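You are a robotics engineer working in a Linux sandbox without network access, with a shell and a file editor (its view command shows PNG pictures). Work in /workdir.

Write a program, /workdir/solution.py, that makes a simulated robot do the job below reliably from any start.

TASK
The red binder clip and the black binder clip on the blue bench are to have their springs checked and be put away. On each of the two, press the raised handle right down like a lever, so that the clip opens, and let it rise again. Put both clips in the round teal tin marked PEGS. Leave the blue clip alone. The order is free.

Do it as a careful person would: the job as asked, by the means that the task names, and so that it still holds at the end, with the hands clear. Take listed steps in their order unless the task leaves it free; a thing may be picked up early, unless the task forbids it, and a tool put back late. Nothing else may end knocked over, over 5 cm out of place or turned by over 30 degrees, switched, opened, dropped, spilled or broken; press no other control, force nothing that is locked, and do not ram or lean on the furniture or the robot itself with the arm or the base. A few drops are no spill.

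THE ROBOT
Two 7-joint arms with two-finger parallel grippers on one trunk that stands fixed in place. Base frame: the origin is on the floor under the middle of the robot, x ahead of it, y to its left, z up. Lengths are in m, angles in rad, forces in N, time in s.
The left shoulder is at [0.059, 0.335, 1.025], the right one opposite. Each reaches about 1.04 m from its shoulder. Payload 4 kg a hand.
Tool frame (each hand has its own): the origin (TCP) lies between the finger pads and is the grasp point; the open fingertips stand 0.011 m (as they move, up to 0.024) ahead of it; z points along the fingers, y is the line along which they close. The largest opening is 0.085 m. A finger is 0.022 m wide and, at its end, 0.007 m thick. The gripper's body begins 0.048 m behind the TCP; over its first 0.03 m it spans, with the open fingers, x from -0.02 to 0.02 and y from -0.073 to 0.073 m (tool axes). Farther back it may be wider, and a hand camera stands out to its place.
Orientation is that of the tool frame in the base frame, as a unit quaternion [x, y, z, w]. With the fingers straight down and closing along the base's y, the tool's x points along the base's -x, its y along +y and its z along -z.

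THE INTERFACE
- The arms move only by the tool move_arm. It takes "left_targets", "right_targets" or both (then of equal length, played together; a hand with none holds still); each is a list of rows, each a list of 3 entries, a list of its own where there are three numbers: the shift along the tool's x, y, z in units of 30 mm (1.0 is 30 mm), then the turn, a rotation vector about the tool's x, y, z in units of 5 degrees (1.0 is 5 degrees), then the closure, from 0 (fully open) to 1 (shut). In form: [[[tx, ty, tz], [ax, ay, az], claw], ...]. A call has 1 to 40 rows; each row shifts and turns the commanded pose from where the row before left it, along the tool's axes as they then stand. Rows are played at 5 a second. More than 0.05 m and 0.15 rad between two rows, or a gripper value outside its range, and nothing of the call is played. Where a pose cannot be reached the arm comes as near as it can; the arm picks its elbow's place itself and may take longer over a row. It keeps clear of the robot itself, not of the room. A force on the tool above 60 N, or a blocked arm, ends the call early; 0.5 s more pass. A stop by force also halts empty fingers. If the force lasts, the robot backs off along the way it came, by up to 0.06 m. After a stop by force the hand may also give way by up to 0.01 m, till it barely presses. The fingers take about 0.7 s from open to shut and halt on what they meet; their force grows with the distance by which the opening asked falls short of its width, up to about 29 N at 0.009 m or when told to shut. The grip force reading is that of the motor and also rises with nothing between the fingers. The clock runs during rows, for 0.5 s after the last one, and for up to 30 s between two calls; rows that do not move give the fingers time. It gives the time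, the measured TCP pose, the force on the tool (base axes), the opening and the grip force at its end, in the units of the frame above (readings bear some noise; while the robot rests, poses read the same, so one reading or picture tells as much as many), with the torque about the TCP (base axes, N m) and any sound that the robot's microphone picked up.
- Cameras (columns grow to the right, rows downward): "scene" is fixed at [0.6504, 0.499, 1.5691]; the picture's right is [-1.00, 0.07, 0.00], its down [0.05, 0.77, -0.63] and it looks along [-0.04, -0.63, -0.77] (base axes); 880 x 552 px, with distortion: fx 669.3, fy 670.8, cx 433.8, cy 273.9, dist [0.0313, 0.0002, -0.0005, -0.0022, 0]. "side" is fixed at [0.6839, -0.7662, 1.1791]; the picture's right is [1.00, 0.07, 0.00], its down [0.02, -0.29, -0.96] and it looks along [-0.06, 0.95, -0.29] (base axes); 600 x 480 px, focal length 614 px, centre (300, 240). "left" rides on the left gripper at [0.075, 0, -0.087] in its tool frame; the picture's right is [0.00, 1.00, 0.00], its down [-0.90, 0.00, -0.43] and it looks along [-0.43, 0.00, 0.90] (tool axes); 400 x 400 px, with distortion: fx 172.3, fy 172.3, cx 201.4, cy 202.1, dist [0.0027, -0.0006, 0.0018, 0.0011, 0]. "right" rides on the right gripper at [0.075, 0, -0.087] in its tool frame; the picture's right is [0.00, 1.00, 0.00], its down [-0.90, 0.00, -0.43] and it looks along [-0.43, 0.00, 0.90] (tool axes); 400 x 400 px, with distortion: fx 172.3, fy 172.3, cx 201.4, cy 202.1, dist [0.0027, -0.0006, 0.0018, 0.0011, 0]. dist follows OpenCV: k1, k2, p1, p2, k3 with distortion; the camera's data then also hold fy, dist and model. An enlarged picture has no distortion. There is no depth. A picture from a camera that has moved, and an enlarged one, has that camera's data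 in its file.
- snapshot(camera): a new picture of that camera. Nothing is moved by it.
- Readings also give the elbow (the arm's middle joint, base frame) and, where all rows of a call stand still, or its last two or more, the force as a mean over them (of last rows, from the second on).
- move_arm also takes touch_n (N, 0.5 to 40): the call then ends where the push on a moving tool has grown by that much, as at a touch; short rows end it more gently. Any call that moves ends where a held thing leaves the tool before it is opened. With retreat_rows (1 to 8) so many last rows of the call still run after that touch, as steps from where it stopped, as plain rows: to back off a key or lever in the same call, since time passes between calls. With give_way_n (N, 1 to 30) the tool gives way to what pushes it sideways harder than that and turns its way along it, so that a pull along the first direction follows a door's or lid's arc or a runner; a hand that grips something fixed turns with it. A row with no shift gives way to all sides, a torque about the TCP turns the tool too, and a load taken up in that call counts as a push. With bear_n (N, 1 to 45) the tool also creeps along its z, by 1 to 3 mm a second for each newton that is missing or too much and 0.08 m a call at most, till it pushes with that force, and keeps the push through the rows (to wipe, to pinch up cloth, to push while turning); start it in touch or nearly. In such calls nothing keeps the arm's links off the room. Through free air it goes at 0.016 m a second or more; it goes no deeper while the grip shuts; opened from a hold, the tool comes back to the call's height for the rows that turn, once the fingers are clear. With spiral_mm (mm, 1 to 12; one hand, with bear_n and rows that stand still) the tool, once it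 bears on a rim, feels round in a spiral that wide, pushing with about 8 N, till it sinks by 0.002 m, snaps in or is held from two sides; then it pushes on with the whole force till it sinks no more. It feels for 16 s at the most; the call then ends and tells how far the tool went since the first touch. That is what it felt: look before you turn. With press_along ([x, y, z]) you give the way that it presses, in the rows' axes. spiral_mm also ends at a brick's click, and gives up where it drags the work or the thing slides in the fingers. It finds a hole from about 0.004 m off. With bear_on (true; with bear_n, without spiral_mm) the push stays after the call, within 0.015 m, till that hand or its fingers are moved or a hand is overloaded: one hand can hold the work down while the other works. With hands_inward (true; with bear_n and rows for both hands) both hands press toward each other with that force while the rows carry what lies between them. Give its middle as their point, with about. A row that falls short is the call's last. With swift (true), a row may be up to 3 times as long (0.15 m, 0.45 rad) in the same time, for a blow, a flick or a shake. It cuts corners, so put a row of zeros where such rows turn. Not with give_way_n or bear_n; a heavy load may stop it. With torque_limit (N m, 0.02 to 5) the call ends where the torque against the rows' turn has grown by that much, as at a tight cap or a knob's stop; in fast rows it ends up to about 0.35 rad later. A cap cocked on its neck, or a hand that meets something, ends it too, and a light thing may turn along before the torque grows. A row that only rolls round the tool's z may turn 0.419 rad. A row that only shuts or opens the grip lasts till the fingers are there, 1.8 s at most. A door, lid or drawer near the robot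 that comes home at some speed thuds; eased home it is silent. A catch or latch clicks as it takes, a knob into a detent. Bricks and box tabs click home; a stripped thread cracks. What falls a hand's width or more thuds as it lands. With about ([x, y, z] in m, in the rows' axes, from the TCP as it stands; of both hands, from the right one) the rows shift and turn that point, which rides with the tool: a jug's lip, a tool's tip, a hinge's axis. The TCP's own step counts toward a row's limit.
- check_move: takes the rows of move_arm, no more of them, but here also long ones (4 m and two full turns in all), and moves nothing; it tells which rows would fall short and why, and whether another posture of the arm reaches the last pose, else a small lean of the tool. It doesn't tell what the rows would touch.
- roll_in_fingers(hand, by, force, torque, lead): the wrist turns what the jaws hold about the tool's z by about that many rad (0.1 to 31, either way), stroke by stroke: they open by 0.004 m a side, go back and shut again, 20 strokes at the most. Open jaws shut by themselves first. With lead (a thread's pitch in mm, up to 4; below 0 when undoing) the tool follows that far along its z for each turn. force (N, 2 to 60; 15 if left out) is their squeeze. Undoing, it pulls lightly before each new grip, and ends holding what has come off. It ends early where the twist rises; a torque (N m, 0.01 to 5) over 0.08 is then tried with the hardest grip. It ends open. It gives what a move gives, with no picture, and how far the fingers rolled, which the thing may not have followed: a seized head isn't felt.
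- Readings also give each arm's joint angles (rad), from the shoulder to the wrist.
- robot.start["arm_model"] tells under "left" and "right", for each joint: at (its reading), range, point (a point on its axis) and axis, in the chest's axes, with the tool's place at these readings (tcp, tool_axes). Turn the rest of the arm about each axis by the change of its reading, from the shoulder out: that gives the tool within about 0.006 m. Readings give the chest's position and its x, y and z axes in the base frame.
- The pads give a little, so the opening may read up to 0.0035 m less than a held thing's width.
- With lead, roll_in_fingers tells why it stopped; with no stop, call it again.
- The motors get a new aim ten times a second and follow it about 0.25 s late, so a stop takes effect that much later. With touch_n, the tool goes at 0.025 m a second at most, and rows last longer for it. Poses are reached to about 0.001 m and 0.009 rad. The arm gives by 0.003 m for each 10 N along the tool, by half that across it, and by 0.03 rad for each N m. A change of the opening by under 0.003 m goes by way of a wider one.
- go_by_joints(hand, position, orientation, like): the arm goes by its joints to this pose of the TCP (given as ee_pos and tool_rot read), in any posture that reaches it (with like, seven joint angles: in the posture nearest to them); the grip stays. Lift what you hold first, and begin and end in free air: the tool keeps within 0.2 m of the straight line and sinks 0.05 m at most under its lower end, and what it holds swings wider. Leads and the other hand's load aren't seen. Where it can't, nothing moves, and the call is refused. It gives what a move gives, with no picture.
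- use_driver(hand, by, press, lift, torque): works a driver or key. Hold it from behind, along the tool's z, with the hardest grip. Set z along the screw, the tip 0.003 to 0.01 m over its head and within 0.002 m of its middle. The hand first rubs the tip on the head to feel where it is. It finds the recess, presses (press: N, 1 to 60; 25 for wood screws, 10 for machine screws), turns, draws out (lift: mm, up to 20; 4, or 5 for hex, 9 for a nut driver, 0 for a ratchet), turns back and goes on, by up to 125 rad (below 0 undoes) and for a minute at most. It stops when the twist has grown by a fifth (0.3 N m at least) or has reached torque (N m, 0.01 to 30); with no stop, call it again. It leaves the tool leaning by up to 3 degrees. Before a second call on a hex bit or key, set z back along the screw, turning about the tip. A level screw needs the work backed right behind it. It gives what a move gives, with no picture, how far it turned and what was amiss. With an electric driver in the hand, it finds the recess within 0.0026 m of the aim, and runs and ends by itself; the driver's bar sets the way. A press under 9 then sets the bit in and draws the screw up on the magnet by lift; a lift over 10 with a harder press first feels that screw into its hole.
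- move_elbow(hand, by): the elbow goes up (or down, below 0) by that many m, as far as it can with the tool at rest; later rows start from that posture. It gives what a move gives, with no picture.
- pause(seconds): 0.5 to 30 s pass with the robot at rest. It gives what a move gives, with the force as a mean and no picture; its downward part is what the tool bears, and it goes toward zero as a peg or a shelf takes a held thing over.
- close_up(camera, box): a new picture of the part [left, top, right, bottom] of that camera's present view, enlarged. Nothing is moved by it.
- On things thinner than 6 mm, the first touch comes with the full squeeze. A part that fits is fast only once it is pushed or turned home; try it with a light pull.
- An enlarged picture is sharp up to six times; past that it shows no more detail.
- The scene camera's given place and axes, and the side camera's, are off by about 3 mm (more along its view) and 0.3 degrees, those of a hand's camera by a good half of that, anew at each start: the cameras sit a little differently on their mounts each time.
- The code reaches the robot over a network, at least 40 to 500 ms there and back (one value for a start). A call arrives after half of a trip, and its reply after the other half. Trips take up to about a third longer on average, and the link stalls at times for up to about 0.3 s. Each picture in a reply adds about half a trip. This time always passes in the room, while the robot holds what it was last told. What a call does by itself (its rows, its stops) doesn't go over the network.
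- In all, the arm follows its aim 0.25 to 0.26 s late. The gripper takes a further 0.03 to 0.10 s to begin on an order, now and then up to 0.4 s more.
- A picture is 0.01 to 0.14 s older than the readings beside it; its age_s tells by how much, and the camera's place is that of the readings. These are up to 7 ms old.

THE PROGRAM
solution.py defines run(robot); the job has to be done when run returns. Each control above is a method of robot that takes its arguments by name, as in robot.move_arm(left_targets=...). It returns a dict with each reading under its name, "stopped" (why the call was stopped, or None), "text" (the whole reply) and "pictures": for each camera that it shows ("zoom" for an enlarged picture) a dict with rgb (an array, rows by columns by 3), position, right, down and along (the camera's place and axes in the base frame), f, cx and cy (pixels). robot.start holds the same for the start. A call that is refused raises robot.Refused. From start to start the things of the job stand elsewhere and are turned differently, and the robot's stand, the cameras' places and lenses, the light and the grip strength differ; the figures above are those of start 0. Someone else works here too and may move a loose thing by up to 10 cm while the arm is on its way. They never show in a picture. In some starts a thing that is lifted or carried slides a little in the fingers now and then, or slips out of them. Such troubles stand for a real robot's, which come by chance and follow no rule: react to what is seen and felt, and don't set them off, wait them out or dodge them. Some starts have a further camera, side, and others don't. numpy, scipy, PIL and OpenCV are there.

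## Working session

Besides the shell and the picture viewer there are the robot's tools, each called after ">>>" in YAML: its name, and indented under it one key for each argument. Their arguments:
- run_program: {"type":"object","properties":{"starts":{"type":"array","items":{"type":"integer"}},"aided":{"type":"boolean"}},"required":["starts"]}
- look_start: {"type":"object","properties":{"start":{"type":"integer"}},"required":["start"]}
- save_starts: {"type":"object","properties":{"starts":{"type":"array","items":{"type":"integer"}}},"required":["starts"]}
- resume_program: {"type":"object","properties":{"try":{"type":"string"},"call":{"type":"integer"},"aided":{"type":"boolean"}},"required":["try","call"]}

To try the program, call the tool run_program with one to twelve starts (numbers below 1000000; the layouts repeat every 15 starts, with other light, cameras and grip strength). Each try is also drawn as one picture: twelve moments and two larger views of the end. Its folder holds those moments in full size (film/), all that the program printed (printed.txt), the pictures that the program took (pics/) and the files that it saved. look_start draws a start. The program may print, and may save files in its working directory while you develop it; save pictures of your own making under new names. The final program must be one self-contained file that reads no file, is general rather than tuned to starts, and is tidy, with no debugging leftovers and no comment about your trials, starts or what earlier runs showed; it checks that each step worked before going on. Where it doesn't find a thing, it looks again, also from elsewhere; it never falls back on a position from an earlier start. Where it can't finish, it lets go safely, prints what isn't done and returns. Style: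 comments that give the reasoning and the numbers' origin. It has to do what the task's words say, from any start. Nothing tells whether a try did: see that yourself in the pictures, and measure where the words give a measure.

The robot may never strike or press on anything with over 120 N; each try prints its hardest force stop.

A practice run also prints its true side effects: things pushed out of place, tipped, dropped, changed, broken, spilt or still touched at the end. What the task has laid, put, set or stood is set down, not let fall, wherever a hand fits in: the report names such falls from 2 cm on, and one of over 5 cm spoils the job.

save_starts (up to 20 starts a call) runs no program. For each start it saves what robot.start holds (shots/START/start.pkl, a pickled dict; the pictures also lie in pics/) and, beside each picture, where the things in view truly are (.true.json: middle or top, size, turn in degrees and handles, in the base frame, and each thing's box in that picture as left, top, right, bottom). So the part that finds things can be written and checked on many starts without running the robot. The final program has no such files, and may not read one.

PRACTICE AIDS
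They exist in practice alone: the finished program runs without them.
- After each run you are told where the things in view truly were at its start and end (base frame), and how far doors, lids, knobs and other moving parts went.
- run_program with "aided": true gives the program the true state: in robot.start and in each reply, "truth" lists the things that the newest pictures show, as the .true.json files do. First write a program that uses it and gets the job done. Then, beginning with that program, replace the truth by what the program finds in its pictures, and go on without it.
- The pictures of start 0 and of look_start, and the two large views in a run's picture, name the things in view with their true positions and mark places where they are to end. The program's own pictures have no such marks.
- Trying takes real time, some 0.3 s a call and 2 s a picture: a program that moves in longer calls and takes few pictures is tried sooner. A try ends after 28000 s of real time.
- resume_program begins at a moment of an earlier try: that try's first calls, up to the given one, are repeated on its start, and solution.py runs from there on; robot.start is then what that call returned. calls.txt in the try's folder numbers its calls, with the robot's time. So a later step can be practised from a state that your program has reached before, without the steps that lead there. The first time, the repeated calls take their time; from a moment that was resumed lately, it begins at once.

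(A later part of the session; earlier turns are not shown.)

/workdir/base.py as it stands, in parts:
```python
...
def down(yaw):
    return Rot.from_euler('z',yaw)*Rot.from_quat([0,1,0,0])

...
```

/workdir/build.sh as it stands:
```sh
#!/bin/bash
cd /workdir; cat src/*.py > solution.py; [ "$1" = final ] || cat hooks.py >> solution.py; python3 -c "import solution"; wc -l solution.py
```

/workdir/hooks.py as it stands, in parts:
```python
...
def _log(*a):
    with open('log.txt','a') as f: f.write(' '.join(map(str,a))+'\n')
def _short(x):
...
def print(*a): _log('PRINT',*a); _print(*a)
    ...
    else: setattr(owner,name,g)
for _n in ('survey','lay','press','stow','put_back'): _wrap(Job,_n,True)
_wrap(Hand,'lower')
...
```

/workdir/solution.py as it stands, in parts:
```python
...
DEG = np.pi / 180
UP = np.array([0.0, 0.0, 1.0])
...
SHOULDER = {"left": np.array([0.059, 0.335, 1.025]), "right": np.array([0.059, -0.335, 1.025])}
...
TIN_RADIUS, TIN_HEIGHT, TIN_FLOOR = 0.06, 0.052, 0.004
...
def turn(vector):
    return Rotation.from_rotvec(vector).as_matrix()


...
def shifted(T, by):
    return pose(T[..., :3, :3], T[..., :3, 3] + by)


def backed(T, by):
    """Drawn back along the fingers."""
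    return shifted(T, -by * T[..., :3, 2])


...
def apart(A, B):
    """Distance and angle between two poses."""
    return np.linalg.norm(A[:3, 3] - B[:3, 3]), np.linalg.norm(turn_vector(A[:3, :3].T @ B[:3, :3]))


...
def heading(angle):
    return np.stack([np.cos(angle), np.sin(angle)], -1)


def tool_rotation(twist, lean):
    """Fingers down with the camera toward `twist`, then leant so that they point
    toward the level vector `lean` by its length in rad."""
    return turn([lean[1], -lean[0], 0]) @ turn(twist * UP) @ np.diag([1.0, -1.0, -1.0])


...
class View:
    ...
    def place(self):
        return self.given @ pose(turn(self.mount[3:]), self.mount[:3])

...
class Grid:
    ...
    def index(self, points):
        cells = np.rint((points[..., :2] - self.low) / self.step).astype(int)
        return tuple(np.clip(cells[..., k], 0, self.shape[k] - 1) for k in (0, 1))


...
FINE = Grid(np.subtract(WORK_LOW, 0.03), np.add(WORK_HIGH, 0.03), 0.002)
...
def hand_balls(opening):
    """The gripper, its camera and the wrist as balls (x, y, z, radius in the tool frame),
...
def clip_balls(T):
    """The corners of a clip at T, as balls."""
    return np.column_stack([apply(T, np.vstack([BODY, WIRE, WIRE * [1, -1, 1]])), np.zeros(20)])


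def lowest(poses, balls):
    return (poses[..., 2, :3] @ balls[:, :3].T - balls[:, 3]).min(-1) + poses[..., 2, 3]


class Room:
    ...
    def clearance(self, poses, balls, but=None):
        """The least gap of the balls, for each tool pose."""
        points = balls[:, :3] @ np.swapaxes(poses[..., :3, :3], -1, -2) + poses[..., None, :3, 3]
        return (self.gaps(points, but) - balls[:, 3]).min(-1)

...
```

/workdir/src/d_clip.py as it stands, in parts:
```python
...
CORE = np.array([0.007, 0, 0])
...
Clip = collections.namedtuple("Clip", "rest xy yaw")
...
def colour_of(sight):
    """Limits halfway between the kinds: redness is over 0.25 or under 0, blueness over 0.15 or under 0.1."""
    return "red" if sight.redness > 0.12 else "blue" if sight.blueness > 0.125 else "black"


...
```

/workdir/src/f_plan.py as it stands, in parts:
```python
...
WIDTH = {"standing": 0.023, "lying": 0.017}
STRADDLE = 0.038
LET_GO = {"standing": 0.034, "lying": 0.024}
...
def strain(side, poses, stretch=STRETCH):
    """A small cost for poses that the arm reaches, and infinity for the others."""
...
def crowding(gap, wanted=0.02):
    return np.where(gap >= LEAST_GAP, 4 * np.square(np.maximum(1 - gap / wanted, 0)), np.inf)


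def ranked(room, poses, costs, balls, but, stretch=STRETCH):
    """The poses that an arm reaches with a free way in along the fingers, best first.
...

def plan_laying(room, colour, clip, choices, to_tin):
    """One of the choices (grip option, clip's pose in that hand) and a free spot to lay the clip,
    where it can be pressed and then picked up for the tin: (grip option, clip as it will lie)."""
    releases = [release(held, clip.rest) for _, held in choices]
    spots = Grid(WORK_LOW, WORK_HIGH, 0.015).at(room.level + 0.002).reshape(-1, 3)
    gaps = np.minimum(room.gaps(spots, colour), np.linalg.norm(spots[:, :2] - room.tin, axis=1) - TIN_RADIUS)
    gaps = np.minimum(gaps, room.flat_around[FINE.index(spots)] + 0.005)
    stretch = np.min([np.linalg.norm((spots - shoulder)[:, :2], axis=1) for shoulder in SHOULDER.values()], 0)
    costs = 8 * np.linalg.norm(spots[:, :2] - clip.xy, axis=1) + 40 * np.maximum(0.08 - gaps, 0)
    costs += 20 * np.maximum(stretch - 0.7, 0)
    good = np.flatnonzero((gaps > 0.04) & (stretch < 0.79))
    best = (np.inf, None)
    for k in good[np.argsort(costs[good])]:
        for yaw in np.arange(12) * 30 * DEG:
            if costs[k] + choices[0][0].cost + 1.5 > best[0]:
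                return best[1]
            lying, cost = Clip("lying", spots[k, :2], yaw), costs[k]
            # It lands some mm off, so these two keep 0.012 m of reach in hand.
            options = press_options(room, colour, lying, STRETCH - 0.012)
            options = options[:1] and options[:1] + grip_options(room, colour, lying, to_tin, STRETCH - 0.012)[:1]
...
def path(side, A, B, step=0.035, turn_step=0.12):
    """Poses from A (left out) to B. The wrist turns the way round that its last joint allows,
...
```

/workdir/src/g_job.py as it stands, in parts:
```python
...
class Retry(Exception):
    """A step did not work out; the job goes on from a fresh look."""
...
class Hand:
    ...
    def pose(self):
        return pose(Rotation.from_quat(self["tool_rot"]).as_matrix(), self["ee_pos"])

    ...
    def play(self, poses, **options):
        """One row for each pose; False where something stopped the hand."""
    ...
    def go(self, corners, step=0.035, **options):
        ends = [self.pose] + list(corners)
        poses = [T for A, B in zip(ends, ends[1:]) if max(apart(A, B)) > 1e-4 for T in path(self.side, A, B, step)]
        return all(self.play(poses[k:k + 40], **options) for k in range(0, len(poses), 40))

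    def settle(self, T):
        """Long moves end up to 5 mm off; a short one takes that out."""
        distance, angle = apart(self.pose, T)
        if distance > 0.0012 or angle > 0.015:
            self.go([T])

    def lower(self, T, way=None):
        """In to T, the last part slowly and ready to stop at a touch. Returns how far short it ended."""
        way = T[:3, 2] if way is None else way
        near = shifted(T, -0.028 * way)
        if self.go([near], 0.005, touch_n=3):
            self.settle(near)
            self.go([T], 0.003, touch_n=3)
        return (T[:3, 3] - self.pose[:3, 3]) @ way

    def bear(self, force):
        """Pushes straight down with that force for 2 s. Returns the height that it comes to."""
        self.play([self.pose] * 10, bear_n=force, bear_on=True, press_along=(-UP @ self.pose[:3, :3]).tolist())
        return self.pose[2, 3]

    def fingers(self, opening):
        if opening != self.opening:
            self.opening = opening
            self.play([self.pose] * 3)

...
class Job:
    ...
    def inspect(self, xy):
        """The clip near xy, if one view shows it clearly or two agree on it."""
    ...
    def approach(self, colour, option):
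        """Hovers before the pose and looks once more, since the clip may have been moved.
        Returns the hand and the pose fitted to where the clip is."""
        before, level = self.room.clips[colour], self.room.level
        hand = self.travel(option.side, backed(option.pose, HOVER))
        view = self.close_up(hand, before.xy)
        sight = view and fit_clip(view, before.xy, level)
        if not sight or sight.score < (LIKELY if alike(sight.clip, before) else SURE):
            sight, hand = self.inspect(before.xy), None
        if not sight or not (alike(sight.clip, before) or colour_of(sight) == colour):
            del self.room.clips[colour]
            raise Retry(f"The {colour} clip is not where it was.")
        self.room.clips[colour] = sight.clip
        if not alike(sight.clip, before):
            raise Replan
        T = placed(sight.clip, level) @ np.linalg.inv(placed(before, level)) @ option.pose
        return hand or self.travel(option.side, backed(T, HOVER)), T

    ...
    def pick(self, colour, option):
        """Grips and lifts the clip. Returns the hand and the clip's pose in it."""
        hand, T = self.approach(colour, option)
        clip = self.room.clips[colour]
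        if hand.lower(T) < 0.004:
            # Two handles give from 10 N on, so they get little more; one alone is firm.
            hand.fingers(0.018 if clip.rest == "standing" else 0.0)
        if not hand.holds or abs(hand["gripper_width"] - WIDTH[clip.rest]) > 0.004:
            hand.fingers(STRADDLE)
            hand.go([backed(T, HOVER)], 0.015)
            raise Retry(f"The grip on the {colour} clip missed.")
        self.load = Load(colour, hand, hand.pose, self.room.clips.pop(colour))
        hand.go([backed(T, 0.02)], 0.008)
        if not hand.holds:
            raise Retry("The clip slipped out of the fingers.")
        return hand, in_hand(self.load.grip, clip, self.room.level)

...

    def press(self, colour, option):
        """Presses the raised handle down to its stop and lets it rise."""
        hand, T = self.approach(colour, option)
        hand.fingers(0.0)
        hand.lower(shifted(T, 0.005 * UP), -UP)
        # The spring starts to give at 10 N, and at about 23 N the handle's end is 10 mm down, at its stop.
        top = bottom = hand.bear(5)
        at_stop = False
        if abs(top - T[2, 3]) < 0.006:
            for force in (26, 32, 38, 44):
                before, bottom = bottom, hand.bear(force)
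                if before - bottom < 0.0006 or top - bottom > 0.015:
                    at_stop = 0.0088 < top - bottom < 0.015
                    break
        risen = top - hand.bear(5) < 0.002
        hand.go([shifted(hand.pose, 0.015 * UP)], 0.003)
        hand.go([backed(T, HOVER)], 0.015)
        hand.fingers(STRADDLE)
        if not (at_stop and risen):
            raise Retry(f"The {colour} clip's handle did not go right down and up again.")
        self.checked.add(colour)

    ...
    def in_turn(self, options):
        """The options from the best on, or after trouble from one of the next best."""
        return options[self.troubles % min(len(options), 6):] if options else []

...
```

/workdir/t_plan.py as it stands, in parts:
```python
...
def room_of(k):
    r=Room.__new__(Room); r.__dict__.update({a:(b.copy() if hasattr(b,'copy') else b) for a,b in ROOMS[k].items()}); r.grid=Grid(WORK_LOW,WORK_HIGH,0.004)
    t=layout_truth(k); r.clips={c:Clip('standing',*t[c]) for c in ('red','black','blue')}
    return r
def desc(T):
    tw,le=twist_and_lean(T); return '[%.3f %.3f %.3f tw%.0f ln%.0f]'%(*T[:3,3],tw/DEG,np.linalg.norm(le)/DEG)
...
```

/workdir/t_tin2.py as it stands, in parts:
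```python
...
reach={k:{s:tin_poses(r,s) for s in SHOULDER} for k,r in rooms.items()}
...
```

View /tmp/m.png

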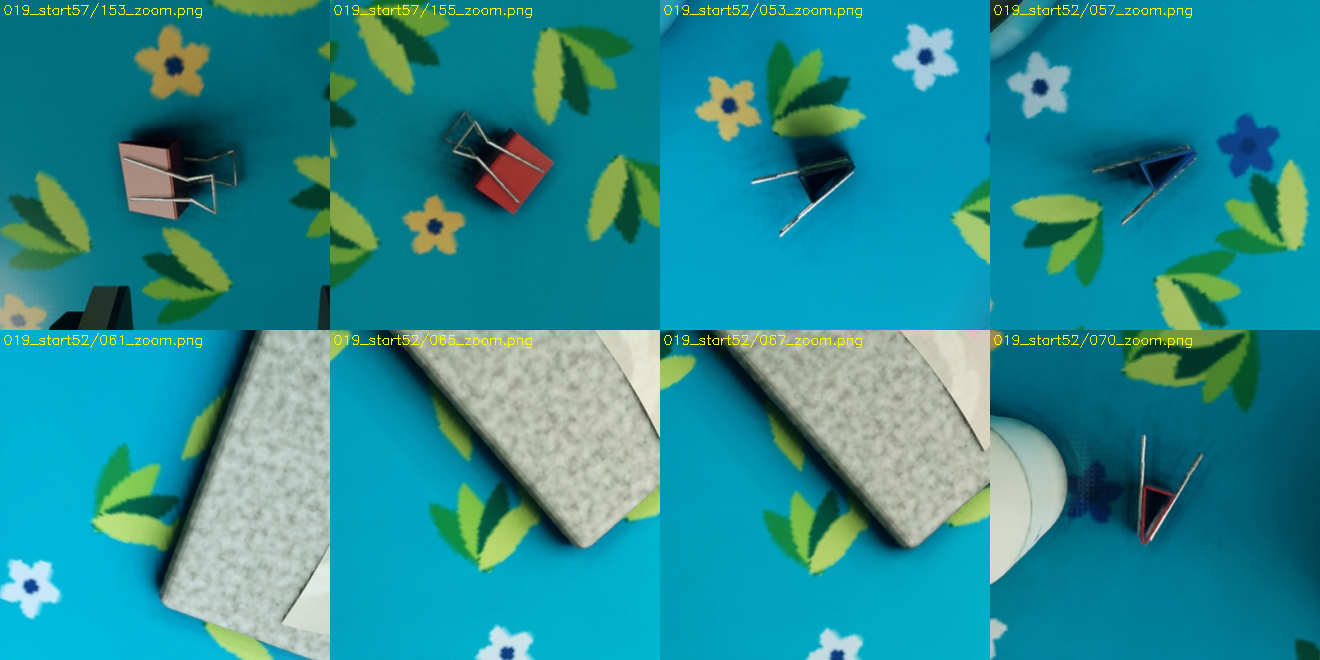

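```bash
cd /workdir && python3 - <<'EOF'
def edit(p,*pairs):
    s=open(p).read()
    for a,b in zip(pairs[::2],pairs[1::2]):
        assert s.count(a)==1,(a,s.count(a)); s=s.replace(a,b)
    open(p,'w').write(s)
edit('src/d_clip.py','redness is over 0.25 or under 0, blueness','redness is over 0.15 or under 0, blueness','sight.redness > 0.12','sight.redness > 0.075')
edit('src/f_plan.py','''def plan_laying(room''','''def bench_spots(room, spots, but):
    """For spots on the bench: the gap to the nearest thing, the distance from the nearer
    shoulder, and a cost that is nought where there is room to work within easy reach."""
    gaps = np.minimum(room.gaps(spots, but), np.linalg.norm(spots[..., :2] - room.tin, axis=-1) - TIN_RADIUS)
    gaps = np.minimum(gaps, room.flat_around[FINE.index(spots)] + 0.005)
    far = np.min([np.linalg.norm((spots - shoulder)[..., :2], axis=-1) for shoulder in SHOULDER.values()], 0)
    return gaps, far, 40 * np.maximum(0.08 - gaps, 0) + 20 * np.maximum(far - 0.7, 0)


def plan_drag(room, colour, clip):
    """For a clip that no grip reaches: options for shut fingertips on its top, and the shift
    that draws it along a free lane toward a better place."""
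    lanes = np.column_stack([0.06 * heading(np.arange(12) * 30 * DEG), np.zeros(12)])
    along = np.append(clip.xy, room.level + 0.002) + lanes * np.linspace(0, 1, 5)[:, None, None]
    gaps, _, costs = bench_spots(room, along, colour)
    shift = lanes[np.argmin(costs[-1] + 100 * (gaps.min(0) < min(gaps[0, 0] - 0.002, 0.025)))]
    top, balls = np.append(clip.xy, room.level + (0.025 if clip.rest == "standing" else 0.012)), hand_balls(0.0)
    poses, costs = [], []
    for twist, toward, tilt in itertools.product(range(-90, 91, 30), range(-75, 76, 25), range(0, 50, 8)):
        R = tool_rotation(twist * DEG, tilt * DEG * heading(toward * DEG))
        # A leaning fingertip touches with its lowest edge or corner.
        points = balls[:, :3] @ R.T - balls[:, 3:] * UP
        poses.append(pose(R, top - points[points[:, 2] < points[:, 2].min() + 0.002].mean(0)))
        costs.append(tilt / 20)
    ends = shifted(np.array(poses), shift)
    costs += crowding(room.clearance(ends, balls, colour))
    return ranked(room, np.array(poses), {side: costs + strain(side, ends) for side in SHOULDER}, balls, colour), shift


def plan_laying(room''','''    gaps = np.minimum(room.gaps(spots, colour), np.linalg.norm(spots[:, :2] - room.tin, axis=1) - TIN_RADIUS)
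    gaps = np.minimum(gaps, room.flat_around[FINE.index(spots)] + 0.005)
    stretch = np.min([np.linalg.norm((spots - shoulder)[:, :2], axis=1) for shoulder in SHOULDER.values()], 0)
    costs = 8 * np.linalg.norm(spots[:, :2] - clip.xy, axis=1) + 40 * np.maximum(0.08 - gaps, 0)
    costs += 20 * np.maximum(stretch - 0.7, 0)
    good = np.flatnonzero((gaps > 0.04) & (stretch < 0.79))
''','''    gaps, far, costs = bench_spots(room, spots, colour)
    costs += 8 * np.linalg.norm(spots[:, :2] - clip.xy, axis=1)
    good = np.flatnonzero((gaps > 0.04) & (far < 0.79))
''')
edit('src/g_job.py','''    def settle(self, T):
        """Long moves end up to 5 mm off; a short one takes that out."""
        distance, angle = apart(self.pose, T)
        if distance > 0.0012 or angle > 0.015:
            self.go([T])
''','''    def settle(self, T):
        """Long moves end up to 5 mm off; a short one takes that out."""
        distance, angle = apart(self.pose, T)
        return (distance < 0.0015 and angle < 0.015) or self.go([T], 0.003, touch_n=3)
''','''        near = shifted(T, -0.028 * way)
        if self.go([near], 0.005, touch_n=3):
            self.settle(near)
            self.go([T], 0.003, touch_n=3)
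''','''        for goal, step in ((shifted(T, -0.028 * way), 0.005), (T, 0.003)):
            if not (self.go([goal], step, touch_n=3) and self.settle(goal)):
                break
''','''    def bear(self, force):
        """Pushes straight down with that force for 2 s. Returns the height that it comes to."""
        self.play([self.pose] * 10, bear_n=force, bear_on=True, press_along=(-UP @ self.pose[:3, :3]).tolist())
''','''    def bear(self, force, shift=None):
        """Pushes straight down with that force for 2 s, standing still or sliding by `shift`.
        Returns the height that it comes to."""
        poses = [self.pose if shift is None else shifted(self.pose, shift * k / 10) for k in range(1, 11)]
        self.play(poses, bear_n=force, bear_on=True, press_along=(-UP @ self.pose[:3, :3]).tolist())
''','''hand.fingers(0.018 if''','''hand.fingers(0.016 if''','''abs(hand["gripper_width"] - WIDTH[clip.rest]) > 0.004''','''hand["gripper_width"] > WIDTH[clip.rest] + 0.004''',
'''            del self.room.clips[colour]
            raise Retry(f"There is no way to lay the {colour} clip down.")
''','''            return self.drag(colour)
''','''    def press(self, colour, option):''','''    def drag(self, colour):
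        """Draws a clip out of an awkward place with a light push on its top."""
        options, shift = plan_drag(self.room, colour, self.room.clips[colour])
        if not options:
            del self.room.clips[colour]
            raise Retry(f"No hand gets at the {colour} clip.")
        hand, T = self.approach(colour, self.in_turn(options)[0])
        hand.fingers(0.0)
        hand.lower(T, -UP)
        hand.bear(4)
        hand.bear(4, shift)
        hand.go([backed(hand.pose, 0.05)], 0.005)
        hand.fingers(STRADDLE)
        # It may have tipped over and stayed behind.
        start = self.room.clips.pop(colour).xy
        for share in (1, 0.35):
            sight = self.inspect(start + share * shift[:2])
            if sight and colour_of(sight) == colour:
                self.room.clips[colour] = sight.clip
                break

    def press(self, colour, option):''')
s=open('hooks.py').read().replace("'stow','put_back')","'stow','put_back','drag')"); open('hooks.py','w').write(s)
EOF
cat > faults.py <<'EOF'


# ---- development faults (own tests of the recovery)
_F={}
_rng=np.random.default_rng()
_release=release
def release(held,rest):
    if rest=='standing' and _F.get('flip'):
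        T = pose(turn([0, 12 * DEG, 0]) @ turn([40 * DEG, 0, 0]), [-CORE[0], 0.003, 0]) @ np.linalg.inv(held)
        return shifted(T, (0.0025 - lowest(T, np.vstack([hand_balls(LET_GO[rest]), clip_balls(held)]))) * UP)
    return _release(held,rest)
_lay=Job.lay
def _lay2(s,colour,to_tin):
    todo=_PLAN[colour]
    if todo and todo[0]=='drag':
        r=s.drag(colour); todo.pop(0); return r
    _F['flip']=bool(todo and todo[0]=='flip'); _F['slip']=(todo.pop(0) if todo and todo[0]=='sliplay' else None)
    _lay(s,colour,to_tin)
    if _F['flip']: todo.pop(0)
Job.lay=_lay2
_stow=Job.stow
def _stow2(s,colour,option):
    todo=_PLAN[colour]
    if todo and todo[0]=='drag':
        r=s.drag(colour); todo.pop(0); return r
    if todo and todo[0] in('slipstow','back'): _F['slip']=todo.pop(0)
    return _stow(s,colour,option)
Job.stow=_stow2
_go=Hand.go
def _go2(s,corners,step=0.035,**k):
    if step==0.02 and _F.get('slip'):
        what=_F.pop('slip')
        ends=[s.pose]+list(corners); P=[T for A,B in zip(ends,ends[1:]) if max(apart(A,B))>1e-4 for T in path(s.side,A,B,step)]
        s.play(P[:max(1,int(len(P)*_rng.uniform(0.3,0.85)))][:40])
        _log('FAULT',what,_short(s.pose))
        if what!='back':
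            o=s.opening; s.fingers(0.05); s.fingers(o)
        return False
    return _go(s,corners,step,**k)
Hand.go=_go2
EOF
./build.sh && cat faults.py >> solution.py && echo "_PLAN={'black':['flip','slipstow'],'red':['drag','sliplay','back']}" >> solution.py && cat > t_x.py <<'EOF'
from t_plan import *
for k,xy,yaw,rest in [(11,(0.92,-0.09),89,'standing'),(1,(0.84,0.12),110,'standing'),(7,(0.84,0.1),79,'standing'),(5,(0.9,0.12),80,'lying'),(6,(0.93,-0.08),-109,'lying'),(13,(0.83,0.14),-78,'lying'),(14,(0.82,0.19),-22,'lying'),(1,(0.89,0.17),156,'standing'),(4,(0.86,0.17),-76,'standing'),(12,(0.92,0.13),179,'lying')]:
    r=room_of(k); c=Clip(rest,np.array(xy),yaw*DEG); r.clips['black']=c; del r.clips['red']
    t=time.time(); o,sh=plan_drag(r,'black',c); print(k,xy,len(o),o and (o[0].side,round(o[0].cost,1),desc(o[0].pose)),sh.round(3),'%.1fs'%(time.time()-t))
EOF
python3 t_x.py
```

```text
1402 solution.py
11 (0.92, -0.09) 39 ('right', np.float64(2.1), '[0.913 -0.089 0.809 tw30 ln40]') [-0.06  0.    0.  ] 0.2s
1 (0.84, 0.12) 47 ('left', np.float64(1.2), '[0.837 0.117 0.810 tw-30 ln24]') [-0.052 -0.03   0.   ] 0.1s
7 (0.84, 0.1) 58 ('left', np.float64(1.3), '[0.838 0.096 0.812 tw-30 ln24]') [0.03  0.052 0.   ] 0.1s
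5 (0.9, 0.12) 47 ('left', np.float64(1.7), '[0.895 0.116 0.796 tw-30 ln32]') [-0.06  0.    0.  ] 0.1s
6 (0.93, -0.08) 23 ('right', np.float64(2.1), '[0.924 -0.086 0.794 tw0 ln40]') [-0.03  -0.052  0.   ] 0.0s
13 (0.83, 0.14) 24 ('right', np.float64(2.0), '[0.827 0.132 0.795 tw30 ln40]') [-0.03  -0.052  0.   ] 0.1s
14 (0.82, 0.19) 53 ('left', np.float64(0.9), '[0.820 0.186 0.796 tw-30 ln16]') [-0.03  -0.052  0.   ] 0.1s
1 (0.89, 0.17) 0 [] [-0.052 -0.03   0.   ] 0.0s
4 (0.86, 0.17) 1 ('right', np.float64(4.2), '[0.853 0.166 0.809 tw-60 ln48]') [-0.03  -0.052  0.   ] 0.1s
12 (0.92, 0.13) 8 ('left', np.float64(2.6), '[0.914 0.125 0.792 tw-60 ln48]') [-0.052 -0.03   0.   ] 0.1s
```

>>> run_program:
  starts: [53,56,45]
  aided: true

```text
start 53: the program ran to its end; ended at 616 s after 323 calls; force stops 0; side effects: binder clip black was dropped, not set down; binder clip was let fall 10 cm into its place; picture: runs/020_start53/film.png
truly, at the start (base frame, m): red binder clip handle middle [0.708, 0.144, 0.772], turned to -0.0 degrees (shut 0.0, open 32.0); black binder clip handle middle [0.717, -0.117, 0.772], turned to -0.0 degrees (shut 0.0, open 32.0); binder clip middle [0.714, 0.153, 0.772], turned -35.0 degrees; peg tin middle [0.848, -0.042, 0.786], turned -101.0 degrees; binder clip middle [0.71, -0.125, 0.772], turned 137.0 degrees; blue binder clip handle middle [0.644, -0.001, 0.772], turned to -0.0 degrees (shut 0.0, open 32.0); ribbon roll middle [0.712, 0.278, 0.774], turned -90.0 degrees; binder clip middle [0.654, -0.001, 0.772], turned -90.0 degrees; black fabric weight middle [0.662, 0.34, 0.766], turned -85.0 degrees; lid middle [0.84, 0.242, 0.923], turned -115.0 degrees; nozzle cap middle [0.815, 0.3, 0.898], turned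 -112.0 degrees; glue nozzle middle [0.815, 0.3, 0.886], turned -112.0 degrees; pin tin lid middle [0.776, 0.369, 0.867], turned to -0.0 degrees (shut 0.0, open 120.0); stiffener bottle middle [0.84, 0.242, 0.844], turned -115.0 degrees; spare glue bottle middle [0.815, 0.3, 0.818], turned -112.0 degrees; pin tin middle [0.78, 0.368, 0.814], turned -105.0 degrees
truly, at the end (base frame, m): red binder clip handle middle [0.87, -0.066, 0.778], turned to -0.0 degrees (shut 0.0, open 32.0); black binder clip handle middle [0.841, -0.047, 0.778], turned to -0.0 degrees (shut 0.0, open 32.0); binder clip middle [0.868, -0.067, 0.768], turned 25.0 degrees; peg tin middle [0.848, -0.042, 0.786], turned -101.0 degrees; binder clip middle [0.844, -0.045, 0.768], turned -155.0 degrees; lining roll middle [0.635, 0.537, 0.895], turned 50.0 degrees; black fabric weight middle [0.662, 0.34, 0.766], turned -85.0 degrees; pin tin lid middle [0.776, 0.369, 0.867], turned to -0.0 degrees (shut 0.0, open 120.0); ribbon roll middle [0.712, 0.278, 0.774], turned -90.0 degrees; nozzle cap middle [0.815, 0.3, 0.898], turned -112.0 degrees; lining roll middle [0.612, 0.603, 0.915], turned -20.0 degrees; glue nozzle middle [0.815, 0.3, 0.886], turned -112.0 degrees; lid middle [0.84, 0.242, 0.923], turned -115.0 degrees; pin tin middle [0.78, 0.368, 0.814], turned -105.0 degrees; spare glue bottle middle [0.815, 0.3, 0.818], turned -112.0 degrees; floral fabric piece middle [0.761, -0.424, 0.773]
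truly, parts that move: red binder clip handle turns from 0 (shut) to 32 (open) degrees: -0 at the start, -0 to 32 on the way, -0 at the end; black binder clip handle turns from 0 (shut) to 32 (open) degrees: -0 at the start, -0 to 32 on the way, -0 at the end; blue binder clip handle turns from 0 (shut) to 32 (open) degrees: -0 at the start, -0 to -0 on the way, -0 at the end; pin tin lid turns from 0 (shut) to 120 (open) degrees: -0 at the start, -0 to -0 on the way, -0 at the end
The clip slipped out of the fingers.
The clip slipped out of the fingers.
The hand was held up on its way.
The black clip: spring checked, in the tin.
The red clip: spring checked, in the tin.

start 56: the program ran to its end; ended at 1487 s after 666 calls; force stops 0; side effects: none; picture: runs/020_start56/film.png
truly, at the start (base frame, m): red binder clip handle middle [0.711, 0.25, 0.772], turned to -0.0 degrees (shut 0.0, open 32.0); black binder clip handle middle [0.734, -0.091, 0.772], turned to -0.0 degrees (shut 0.0, open 32.0); binder clip middle [0.721, 0.249, 0.772], turned -96.0 degrees; peg tin middle [0.815, 0.024, 0.786], turned -78.0 degrees; binder clip middle [0.724, -0.091, 0.772], turned 87.0 degrees; blue binder clip handle middle [0.644, 0.049, 0.772], turned to -0.0 degrees (shut 0.0, open 32.0); binder clip middle [0.654, 0.049, 0.772], turned -90.0 degrees
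truly, at the end (base frame, m): red binder clip handle middle [0.79, 0.017, 0.778], turned to -0.0 degrees (shut 0.0, open 32.0); black binder clip handle middle [0.838, 0.037, 0.778], turned to -0.0 degrees (shut 0.0, open 32.0); binder clip middle [0.793, 0.016, 0.768], turned 156.0 degrees; peg tin middle [0.815, 0.024, 0.786], turned -78.0 degrees; binder clip middle [0.835, 0.036, 0.768], turned 26.0 degrees; black fabric weight middle [0.662, 0.39, 0.766], turned -85.0 degrees; ribbon roll middle [0.712, 0.328, 0.774], turned -90.0 degrees; pin tin lid middle [0.776, 0.419, 0.867], turned to -0.0 degrees (shut 0.0, open 120.0); lining roll middle [0.635, 0.587, 0.895], turned 50.0 degrees; nozzle cap middle [0.815, 0.35, 0.898], turned -112.0 degrees; glue nozzle middle [0.815, 0.35, 0.886], turned -112.0 degrees; lid middle [0.84, 0.292, 0.923], turned -115.0 degrees; floral fabric piece middle [0.761, -0.374, 0.773]; pin tin middle [0.78, 0.418, 0.814], turned -105.0 degrees; spare glue bottle middle [0.815, 0.35, 0.818], turned -112.0 degrees; blue binder clip handle middle [0.644, 0.049, 0.772], turned to -0.0 degrees (shut 0.0, open 32.0)
truly, parts that move: red binder clip handle turns from 0 (shut) to 32 (open) degrees: -0 at the start, -0 to 32 on the way, -0 at the end; black binder clip handle turns from 0 (shut) to 32 (open) degrees: -0 at the start, -0 to 32 on the way, -0 at the end; blue binder clip handle turns from 0 (shut) to 32 (open) degrees: -0 at the start, -0 to -0 on the way, -0 at the end; pin tin lid turns from 0 (shut) to 120 (open) degrees: -0 at the start, -0 to -0 on the way, -0 at the end
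The black clip is not where it was.
The clip slipped out of the fingers.
The clip slipped out of the fingers.
The red clip's handle did not go right down and up again.
The hand was held up on its way.
The grip on the red clip missed.
The black clip: spring checked, in the tin.
The red clip: spring checked, NOT seen in the tin.

start 45: the program ran to its end; ended at 484 s after 237 calls; force stops 0; side effects: none; picture: runs/020_start45/film.png
truly, at the start (base frame, m): red binder clip handle middle [0.74, 0.174, 0.772], turned to -0.0 degrees (shut 0.0, open 32.0); black binder clip handle middle [0.65, -0.09, 0.772], turned to -0.0 degrees (shut 0.0, open 32.0); binder clip middle [0.735, 0.164, 0.772], turned 149.0 degrees; peg tin middle [0.841, -0.037, 0.786], turned 158.0 degrees; binder clip middle [0.657, -0.098, 0.772], turned -141.0 degrees; blue binder clip handle middle [0.594, -0.001, 0.772], turned to -0.0 degrees (shut 0.0, open 32.0); binder clip middle [0.604, -0.001, 0.772], turned -90.0 degrees; floral fabric piece middle [0.711, -0.424, 0.773]; lid middle [0.79, 0.242, 0.923], turned -115.0 degrees; black fabric weight middle [0.612, 0.34, 0.766], turned -85.0 degrees; ribbon roll middle [0.662, 0.278, 0.774], turned -90.0 degrees; nozzle cap middle [0.765, 0.3, 0.898], turned -112.0 degrees; pin tin lid middle [0.726, 0.369, 0.867], turned to -0.0 degrees (shut 0.0, open 120.0); glue nozzle middle [0.765, 0.3, 0.886], turned -112.0 degrees; lining roll middle [0.585, 0.537, 0.895], turned 50.0 degrees
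truly, at the end (base frame, m): red binder clip handle middle [0.815, -0.02, 0.778], turned to -0.0 degrees (shut 0.0, open 32.0); black binder clip handle middle [0.861, -0.031, 0.766], turned to -0.0 degrees (shut 0.0, open 32.0); binder clip middle [0.817, -0.022, 0.768], turned 157.0 degrees; peg tin middle [0.841, -0.037, 0.786], turned 158.0 degrees; binder clip middle [0.863, -0.03, 0.776], turned 21.0 degrees; pin tin lid middle [0.726, 0.369, 0.867], turned to -0.0 degrees (shut 0.0, open 120.0); lining roll middle [0.585, 0.537, 0.895], turned 50.0 degrees; black fabric weight middle [0.612, 0.34, 0.766], turned -85.0 degrees; nozzle cap middle [0.765, 0.3, 0.898], turned -112.0 degrees; ribbon roll middle [0.662, 0.278, 0.774], turned -90.0 degrees; glue nozzle middle [0.765, 0.3, 0.886], turned -112.0 degrees; lid middle [0.79, 0.242, 0.923], turned -115.0 degrees; pin tin middle [0.73, 0.368, 0.814], turned -105.0 degrees; lining roll middle [0.562, 0.603, 0.915], turned -20.0 degrees; spare glue bottle middle [0.765, 0.3, 0.818], turned -112.0 degrees; stiffener bottle middle [0.79, 0.242, 0.844], turned -115.0 degrees
truly, parts that move: red binder clip handle turns from 0 (shut) to 32 (open) degrees: -0 at the start, -0 to 32 on the way, -0 at the end; black binder clip handle turns from 0 (shut) to 32 (open) degrees: -0 at the start, -0 to 32 on the way, -0 at the end; blue binder clip handle turns from 0 (shut) to 32 (open) degrees: -0 at the start, -0 to -0 on the way, -0 at the end; pin tin lid turns from 0 (shut) to 120 (open) degrees: -0 at the start, -0 to -0 on the way, -0 at the end
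The black clip's handle did not go right down and up again.
The clip slipped out of the fingers.
The black clip: spring checked, in the tin.
The red clip: spring checked, in the tin.
```

```bash
cd /workdir && cat > lg.sh <<'EOF'
#!/bin/bash
# condensed log: steps, fits, presses, troubles
grep -v -E 'find_tin|^     #[0-9]+ [lr] [0-9]+ .*F[0-9]+ ( |\{.touch_n.: 3\} )$|lower' runs/$1/log.txt | sed -E 's/ tin\[[^]]*\]//; s/clip\[0\.[67][05]4, [-0-9.]*, 0\.772\] y-90 t0//; s/^ +/ /; s/ [0-9.]+s$//' | cut -c1-${2:-150}
EOF
./lg.sh 020_start56 | head -150
```

```text
>> survey ()
 calibrate () = 0.7613
 #43 zoom  clip[0.721, 0.249, 0.772] y-96 t0 clip[0.724, -0.091, 0.772] y87 t0 
 fit_clip () = (0.6812 standing(0.7141,0.2431,-98) 0.4127 0.0329)
 #46 zoom  clip[0.721, 0.249, 0.772] y-96 t0 clip[0.724, -0.091, 0.772] y87 t0 
 fit_clip () = (0.6762 standing(0.7281,-0.0858,86) -0.1164 0.0698)
 #49 zoom  clip[0.721, 0.249, 0.772] y-96 t0 clip[0.724, -0.091, 0.772] y87 t0 
 fit_clip () = (0.6420 standing(0.6478,0.0426,-91) -0.1509 0.2009)
>> lay (black dict)
 plan_laying () = (opt(0.4 right [0.7266 -0.1088 0.7932 tw-94 ln0,0]) lying(0.6900,-0.0600,270))
 #53 zoom  clip[0.721, 0.249, 0.772] y-96 t0 clip[0.724, -0.091, 0.772] y87 t0 
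 fit_clip () = (0.6726 standing(0.7277,-0.0843,87) -0.1756 0.0630)
>> press (black opt(0.1 right [0.6900 -0.0382 0.8100 tw-0 ln-0,-4]))
 #67 zoom  clip[0.721, 0.249, 0.772] y-96 t0 clip[0.719, -0.054, 0.764] y-103 t90 
 fit_clip () = (0.5622 lying(0.7171,-0.0623,-102) -0.0262 0.0391)
 #69 zoom  clip[0.721, 0.249, 0.772] y-96 t0 clip[0.719, -0.054, 0.764] y-103 t90 
 fit_clip () = (0.4053 lying(0.7179,-0.0605,-104) -0.0365 0.0424)
PRINT The black clip is not where it was.
>> survey ()
 calibrate () = 0.7604
 #108 zoom  clip[0.721, 0.249, 0.772] y-96 t0 clip[0.719, -0.054, 0.764] y-103 t90 
 fit_clip () = (0.6293 standing(0.7151,0.2440,-95) 0.4310 0.0288)
 #111 zoom  clip[0.721, 0.249, 0.772] y-96 t0 clip[0.719, -0.054, 0.764] y-103 t90 
 fit_clip () = (0.6297 standing(0.6491,0.0426,-91) -0.1301 0.1999)
 #113 zoom  clip[0.721, 0.249, 0.772] y-96 t0 clip[0.719, -0.054, 0.764] y-103 t90 
 fit_clip () = (0.7024 lying(0.7168,-0.0615,-102) -0.0763 0.0058)
>> lay (black dict)
 plan_laying () = (opt(0.4 right [0.7211 -0.0407 0.8001 tw-102 ln0,0]) lying(0.6900,-0.0600,0))
 #116 zoom  clip[0.721, 0.249, 0.772] y-96 t0 clip[0.719, -0.054, 0.764] y-103 t90 
 fit_clip () = (0.7177 lying(0.7178,-0.0601,-103) -0.1455 0.0195)
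 #125 r 10 [0.6687 -0.0602 0.8006 tw0 ln0,0] w17.0 F1 {'touch_n': 3} stopped in row 10 (right hand): the force on the tool changed by as much as was a
>> press (black opt(0.2 right [0.6682 -0.0600 0.8091 tw90 ln4,0]))
 #131 zoom  clip[0.721, 0.249, 0.772] y-96 t0 clip[0.684, -0.06, 0.764] y0 t90 
 fit_clip () = (0.7364 lying(0.6924,-0.0621,0) -0.2090 0.0527)
 #136 r 10 [0.6712 -0.0624 0.8089 tw90 ln5,0] w0.1 F6 {'bear_n': 5} 
 #137 r 10 [0.6728 -0.0600 0.7986 tw90 ln5,0] w0.1 F28 {'bear_n': 26}  heard: thud
 #138 r 10 [0.6746 -0.0594 0.7983 tw90 ln6,1] w0.1 F32 {'bear_n': 32} 
 #139 r 10 [0.6731 -0.0602 0.8092 tw90 ln5,0] w0.1 F5 {'bear_n': 5} 
>> stow (black opt(0.6 right [0.6654 -0.0623 0.7991 tw0 ln20,0]))
 #145 zoom  clip[0.721, 0.249, 0.772] y-96 t0 clip[0.693, -0.06, 0.764] y0 t90 
 fit_clip () = (0.7232 lying(0.6995,-0.0605,1) -0.2472 0.0424)
>> stow (black opt(0.6 right [0.6725 -0.0609 0.7991 tw1 ln20,0]))
 #148 zoom  clip[0.721, 0.249, 0.772] y-96 t0 clip[0.693, -0.06, 0.764] y0 t90 
 fit_clip () = (0.7198 lying(0.6993,-0.0607,1) -0.2298 0.0423)
FAULT slipstow [0.6821 -0.0512 0.8774 tw4 ln20,2]
PRINT The clip slipped out of the fingers.
>> put_back ()
>> survey ()
 calibrate () = 0.7606
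 #197 zoom  clip[0.721, 0.249, 0.772] y-96 t0 clip[0.588, -0.06, 0.764] y23 t90 
 fit_clip () = (0.6793 standing(0.7160,0.2412,-93) 0.3944 0.0302)
 #199 zoom  clip[0.721, 0.249, 0.772] y-96 t0 clip[0.588, -0.06, 0.764] y23 t90 
 fit_clip () = (0.5635 standing(0.6481,0.0433,-92) -0.1308 0.2138)
 #202 zoom  clip[0.721, 0.249, 0.772] y-96 t0 clip[0.588, -0.06, 0.764] y23 t90 
 fit_clip () = (0.6124 standing(0.6510,0.0423,-90) -0.1240 0.1938)
 #204 zoom  clip[0.721, 0.249, 0.772] y-96 t0 clip[0.588, -0.06, 0.764] y23 t90 
 fit_clip () = (0.7143 lying(0.5939,-0.0576,24) -0.2095 0.0319)
>> stow (black opt(2.9 right [0.5718 -0.0672 0.8001 tw24 ln9,4]))
 #207 zoom  clip[0.721, 0.249, 0.772] y-96 t0 clip[0.588, -0.06, 0.764] y23 t90 
 fit_clip () = (0.7219 lying(0.5948,-0.0589,24) -0.1981 0.0294)
 #223 zoom  clip[0.721, 0.249, 0.772] y-96 t0 clip[0.835, 0.036, 0.768] y26 t90 
 patch_in_tin () = 0.00045
>> drag (red)
 #226 zoom  clip[0.721, 0.249, 0.772] y-96 t0 clip[0.835, 0.036, 0.768] y26 t90 
 fit_clip () = (0.6147 standing(0.7154,0.2425,-95) 0.4769 0.0402)
 #230 l 10 [0.7153 0.2420 0.8090 tw-61 ln-0,0] w0.1 F4 {'bear_n': 4} 
 #231 l 10 [0.6631 0.2113 0.7950 tw-62 ln-0,0] w0.1 F1 {'bear_n': 4} 
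 #235 zoom  clip[0.694, 0.245, 0.772] y-71 t180 clip[0.835, 0.036, 0.768] y26 t90 
 fit_clip () = (0.2916 standing(0.6778,0.1942,155) -0.2171 -0.1560)
 #237 zoom  clip[0.694, 0.245, 0.772] y-71 t180 clip[0.835, 0.036, 0.768] y26 t90 
 fit_clip () = (0.7036 standing(0.6996,0.2387,-71) 0.4035 0.0559)
>> lay (red dict)
 plan_laying () = (opt(1.2 left [0.6934 0.2571 0.7934 tw109 ln-3,9]) lying(0.7050,0.2100,120))
 #240 zoom  clip[0.694, 0.245, 0.772] y-71 t180 clip[0.835, 0.036, 0.768] y26 t90 
 fit_clip () = (0.7260 standing(0.7003,0.2393,-71) 0.4733 0.0476)
FAULT sliplay [0.7026 0.2053 0.8218 tw-22 ln35,4]
PRINT The clip slipped out of the fingers.
>> put_back ()
>> survey ()
 calibrate () = 0.7608
 #290 zoom  clip[0.712, 0.217, 0.772] y164 t180 clip[0.835, 0.036, 0.768] y26 t90 
 fit_clip () = (0.6382 standing(0.6478,0.0420,-91) -0.1505 0.2030)
 #292 zoom  clip[0.712, 0.217, 0.772] y164 t180 clip[0.835, 0.036, 0.768] y26 t90 
 fit_clip () = (0.7952 standing(0.7029,0.2133,164) 0.3737 0.0858)
>> lay (red dict)
 plan_laying () = (opt(0.5 left [0.7255 0.2089 0.7918 tw-16 ln-2,-6]) lying(0.7050,0.2100,60))
 #295 zoom  clip[0.712, 0.217, 0.772] y164 t180 clip[0.835, 0.036, 0.768] y26 t90 
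 fit_clip () = (0.7368 standing(0.7036,0.2132,164) 0.3771 0.0608)
>> press (red opt(0.1 left [0.6941 0.1911 0.8095 tw-30 ln2,3]))
 #308 zoom  clip[0.698, 0.204, 0.772] y62 t90 clip[0.835, 0.036, 0.768] y26 t90 
 fit_clip () = (0.6835 lying(0.6988,0.2078,63) 0.4431 0.0058)
>> press (red opt(0.0 left [0.6888 0.1884 0.8095 tw-27 ln2,4]))
 #311 zoom  clip[0.698, 0.204, 0.772] y62 t90 clip[0.835, 0.036, 0.768] y26 t90 
 fit_clip () = (0.6883 lying(0.6987,0.2076,63) 0.4462 0.0061)
 #315 l 10 [0.6894 0.1878 0.8086 tw-27 ln2,4] w0.0 F5 {'bear_n': 5} 
 #316 l 10 [0.6905 0.1819 0.7980 tw-28 ln3,3] w0.0 F25 {'bear_n': 26}  heard: thud
 #317 l 10 [0.6891 0.1853 0.7839 tw-28 ln2,3] w0.0 F34 {'bear_n': 32} 
 #318 l 10 [0.6892 0.1853 0.7841 tw-27 ln2,3] w0.0 F6 {'bear_n': 5} 
PRINT The red clip's handle did not go right down and up again.
>> survey ()
 calibrate () = 0.7604
 #360 zoom  clip[0.724, 0.26, 0.764] y160 t90 clip[0.835, 0.036, 0.768] y26 t90 
 fit_clip () = (0.6368 standing(0.6489,0.0424,-92) -0.1321 0.1994)
 #362 zoom  clip[0.724, 0.26, 0.764] y160 t90 clip[0.835, 0.036, 0.768] y26 t90
 fit_clip () = (0.1909 lying(0.5218,0.4364,94) -0.1755 -0.0506)
 #365 zoom  clip[0.724, 0.26, 0.764] y160 t90 clip[0.835, 0.036, 0.768] y26 t90 
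 fit_clip () = (0.7200 lying(0.7161,0.2623,160) 0.4802 -0.0042)
>> press (red opt(1.9 left [0.7365 0.2548 0.8091 tw-110 ln-4,1]))
 #368 zoom  clip[0.724, 0.26, 0.764] y160 t90 clip[0.835, 0.036, 0.768] y26 t90 
 fit_clip () = (0.6982 lying(0.7166,0.2628,159) 0.5183 0.0278)
 #372 l 10 [0.7380 0.2549 0.8086 tw-111 ln-3,2] w0.1 F5 {'bear_n': 5} 
 #373 l 10 [0.7421 0.2534 0.7984 tw-111 ln-3,1] w0.1 F25 {'bear_n': 26}  heard: thud
 #374 l 10 [0.7426 0.2533 0.7984 tw-111 ln-3,1] w0.1 F32 {'bear_n': 32} 
 #375 l 10 [0.7391 0.2549 0.8085 tw-111 ln-3,2] w0.1 F6 {'bear_n': 5} 
>> stow (red opt(4.7 left [0.7370 0.2502 0.7964 tw-20 ln-3,20]))
 #381 zoom  clip[0.723, 0.26, 0.764] y160 t90 clip[0.835, 0.036, 0.768] y26 t90 
 fit_clip () = (0.7174 lying(0.7142,0.2623,160) 0.4772 0.0443)
FAULT back [0.7238 0.2113 0.8750 tw-19 ln-2,18]
PRINT The hand was held up on its way.
>> put_back ()
>> stow (red opt(8.0 left [0.7343 0.2492 0.7950 tw-18 ln-1,26]))
 #396 zoom  clip[0.723, 0.26, 0.764] y158 t90 clip[0.835, 0.036, 0.768] y26 t90 
 fit_clip () = (0.6904 lying(0.7142,0.2622,157) 0.4587 0.0428)
PRINT The grip on the red clip missed.
>> survey ()
 calibrate () = 0.7611
 #441 zoom  clip[0.706, 0.25, 0.764] y128 t90 clip[0.835, 0.036, 0.768] y26 t90 
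 fit_clip () = (0.5740 standing(0.6480,0.0433,-91) -0.1384 0.2124)
 #444 zoom  clip[0.706, 0.25, 0.764] y128 t90 clip[0.835, 0.036, 0.768] y26 t90 
 fit_clip () = (0.6119 standing(0.6510,0.0419,-90) -0.1206 0.1997)
 #447 zoom  clip[0.706, 0.25, 0.764] y128 t90 clip[0.835, 0.036, 0.768] y26 t90 
 fit_clip () = (0.6857 lying(0.7005,0.2539,129) 0.4540 -0.0193)
>> stow (red opt(0.6 left [0.7137 0.2374 0.8008 tw-51 ln0,0]))
 #450 zoom  clip[0.706, 0.25, 0.764] y128 t90 clip[0.835, 0.036, 0.768] y26 t90 
 fit_clip () = (0.6857 lying(0.6996,0.2551,128) 0.5055 0.0049)
 #465 zoom  clip[0.793, 0.016, 0.768] y156 t90 clip[0.835, 0.036, 0.768] y26 t90 
 patch_in_tin () = 0.00001
 #468 zoom  clip[0.793, 0.016, 0.768] y156 t90 clip[0.835, 0.036, 0.768] y26 t90 
 patch_in_tin () = 0.00002
 #471 zoom  clip[0.793, 0.016, 0.768] y156 t90 clip[0.835, 0.036, 0.768] y26 t90 
 patch_in_tin () = 0.00001
 #474 zoom  clip[0.793, 0.016, 0.768] y156 t90 clip[0.835, 0.036, 0.768] y26 t90 
 patch_in_tin () = 0.00001
 #477 zoom  clip[0.793, 0.016, 0.768] y156 t90 clip[0.835, 0.036, 0.768] y26 t90 
 patch_in_tin () = 0.00002
 #480 zoom  clip[0.793, 0.016, 0.768] y156 t90 clip[0.835, 0.036, 0.768] y26 t90 
 patch_in_tin () = 0.00002
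>> survey ()
 calibrate () = 0.7603
 #518 zoom  clip[0.793, 0.016, 0.768] y156 t90 clip[0.835, 0.036, 0.768] y26 t90 
```

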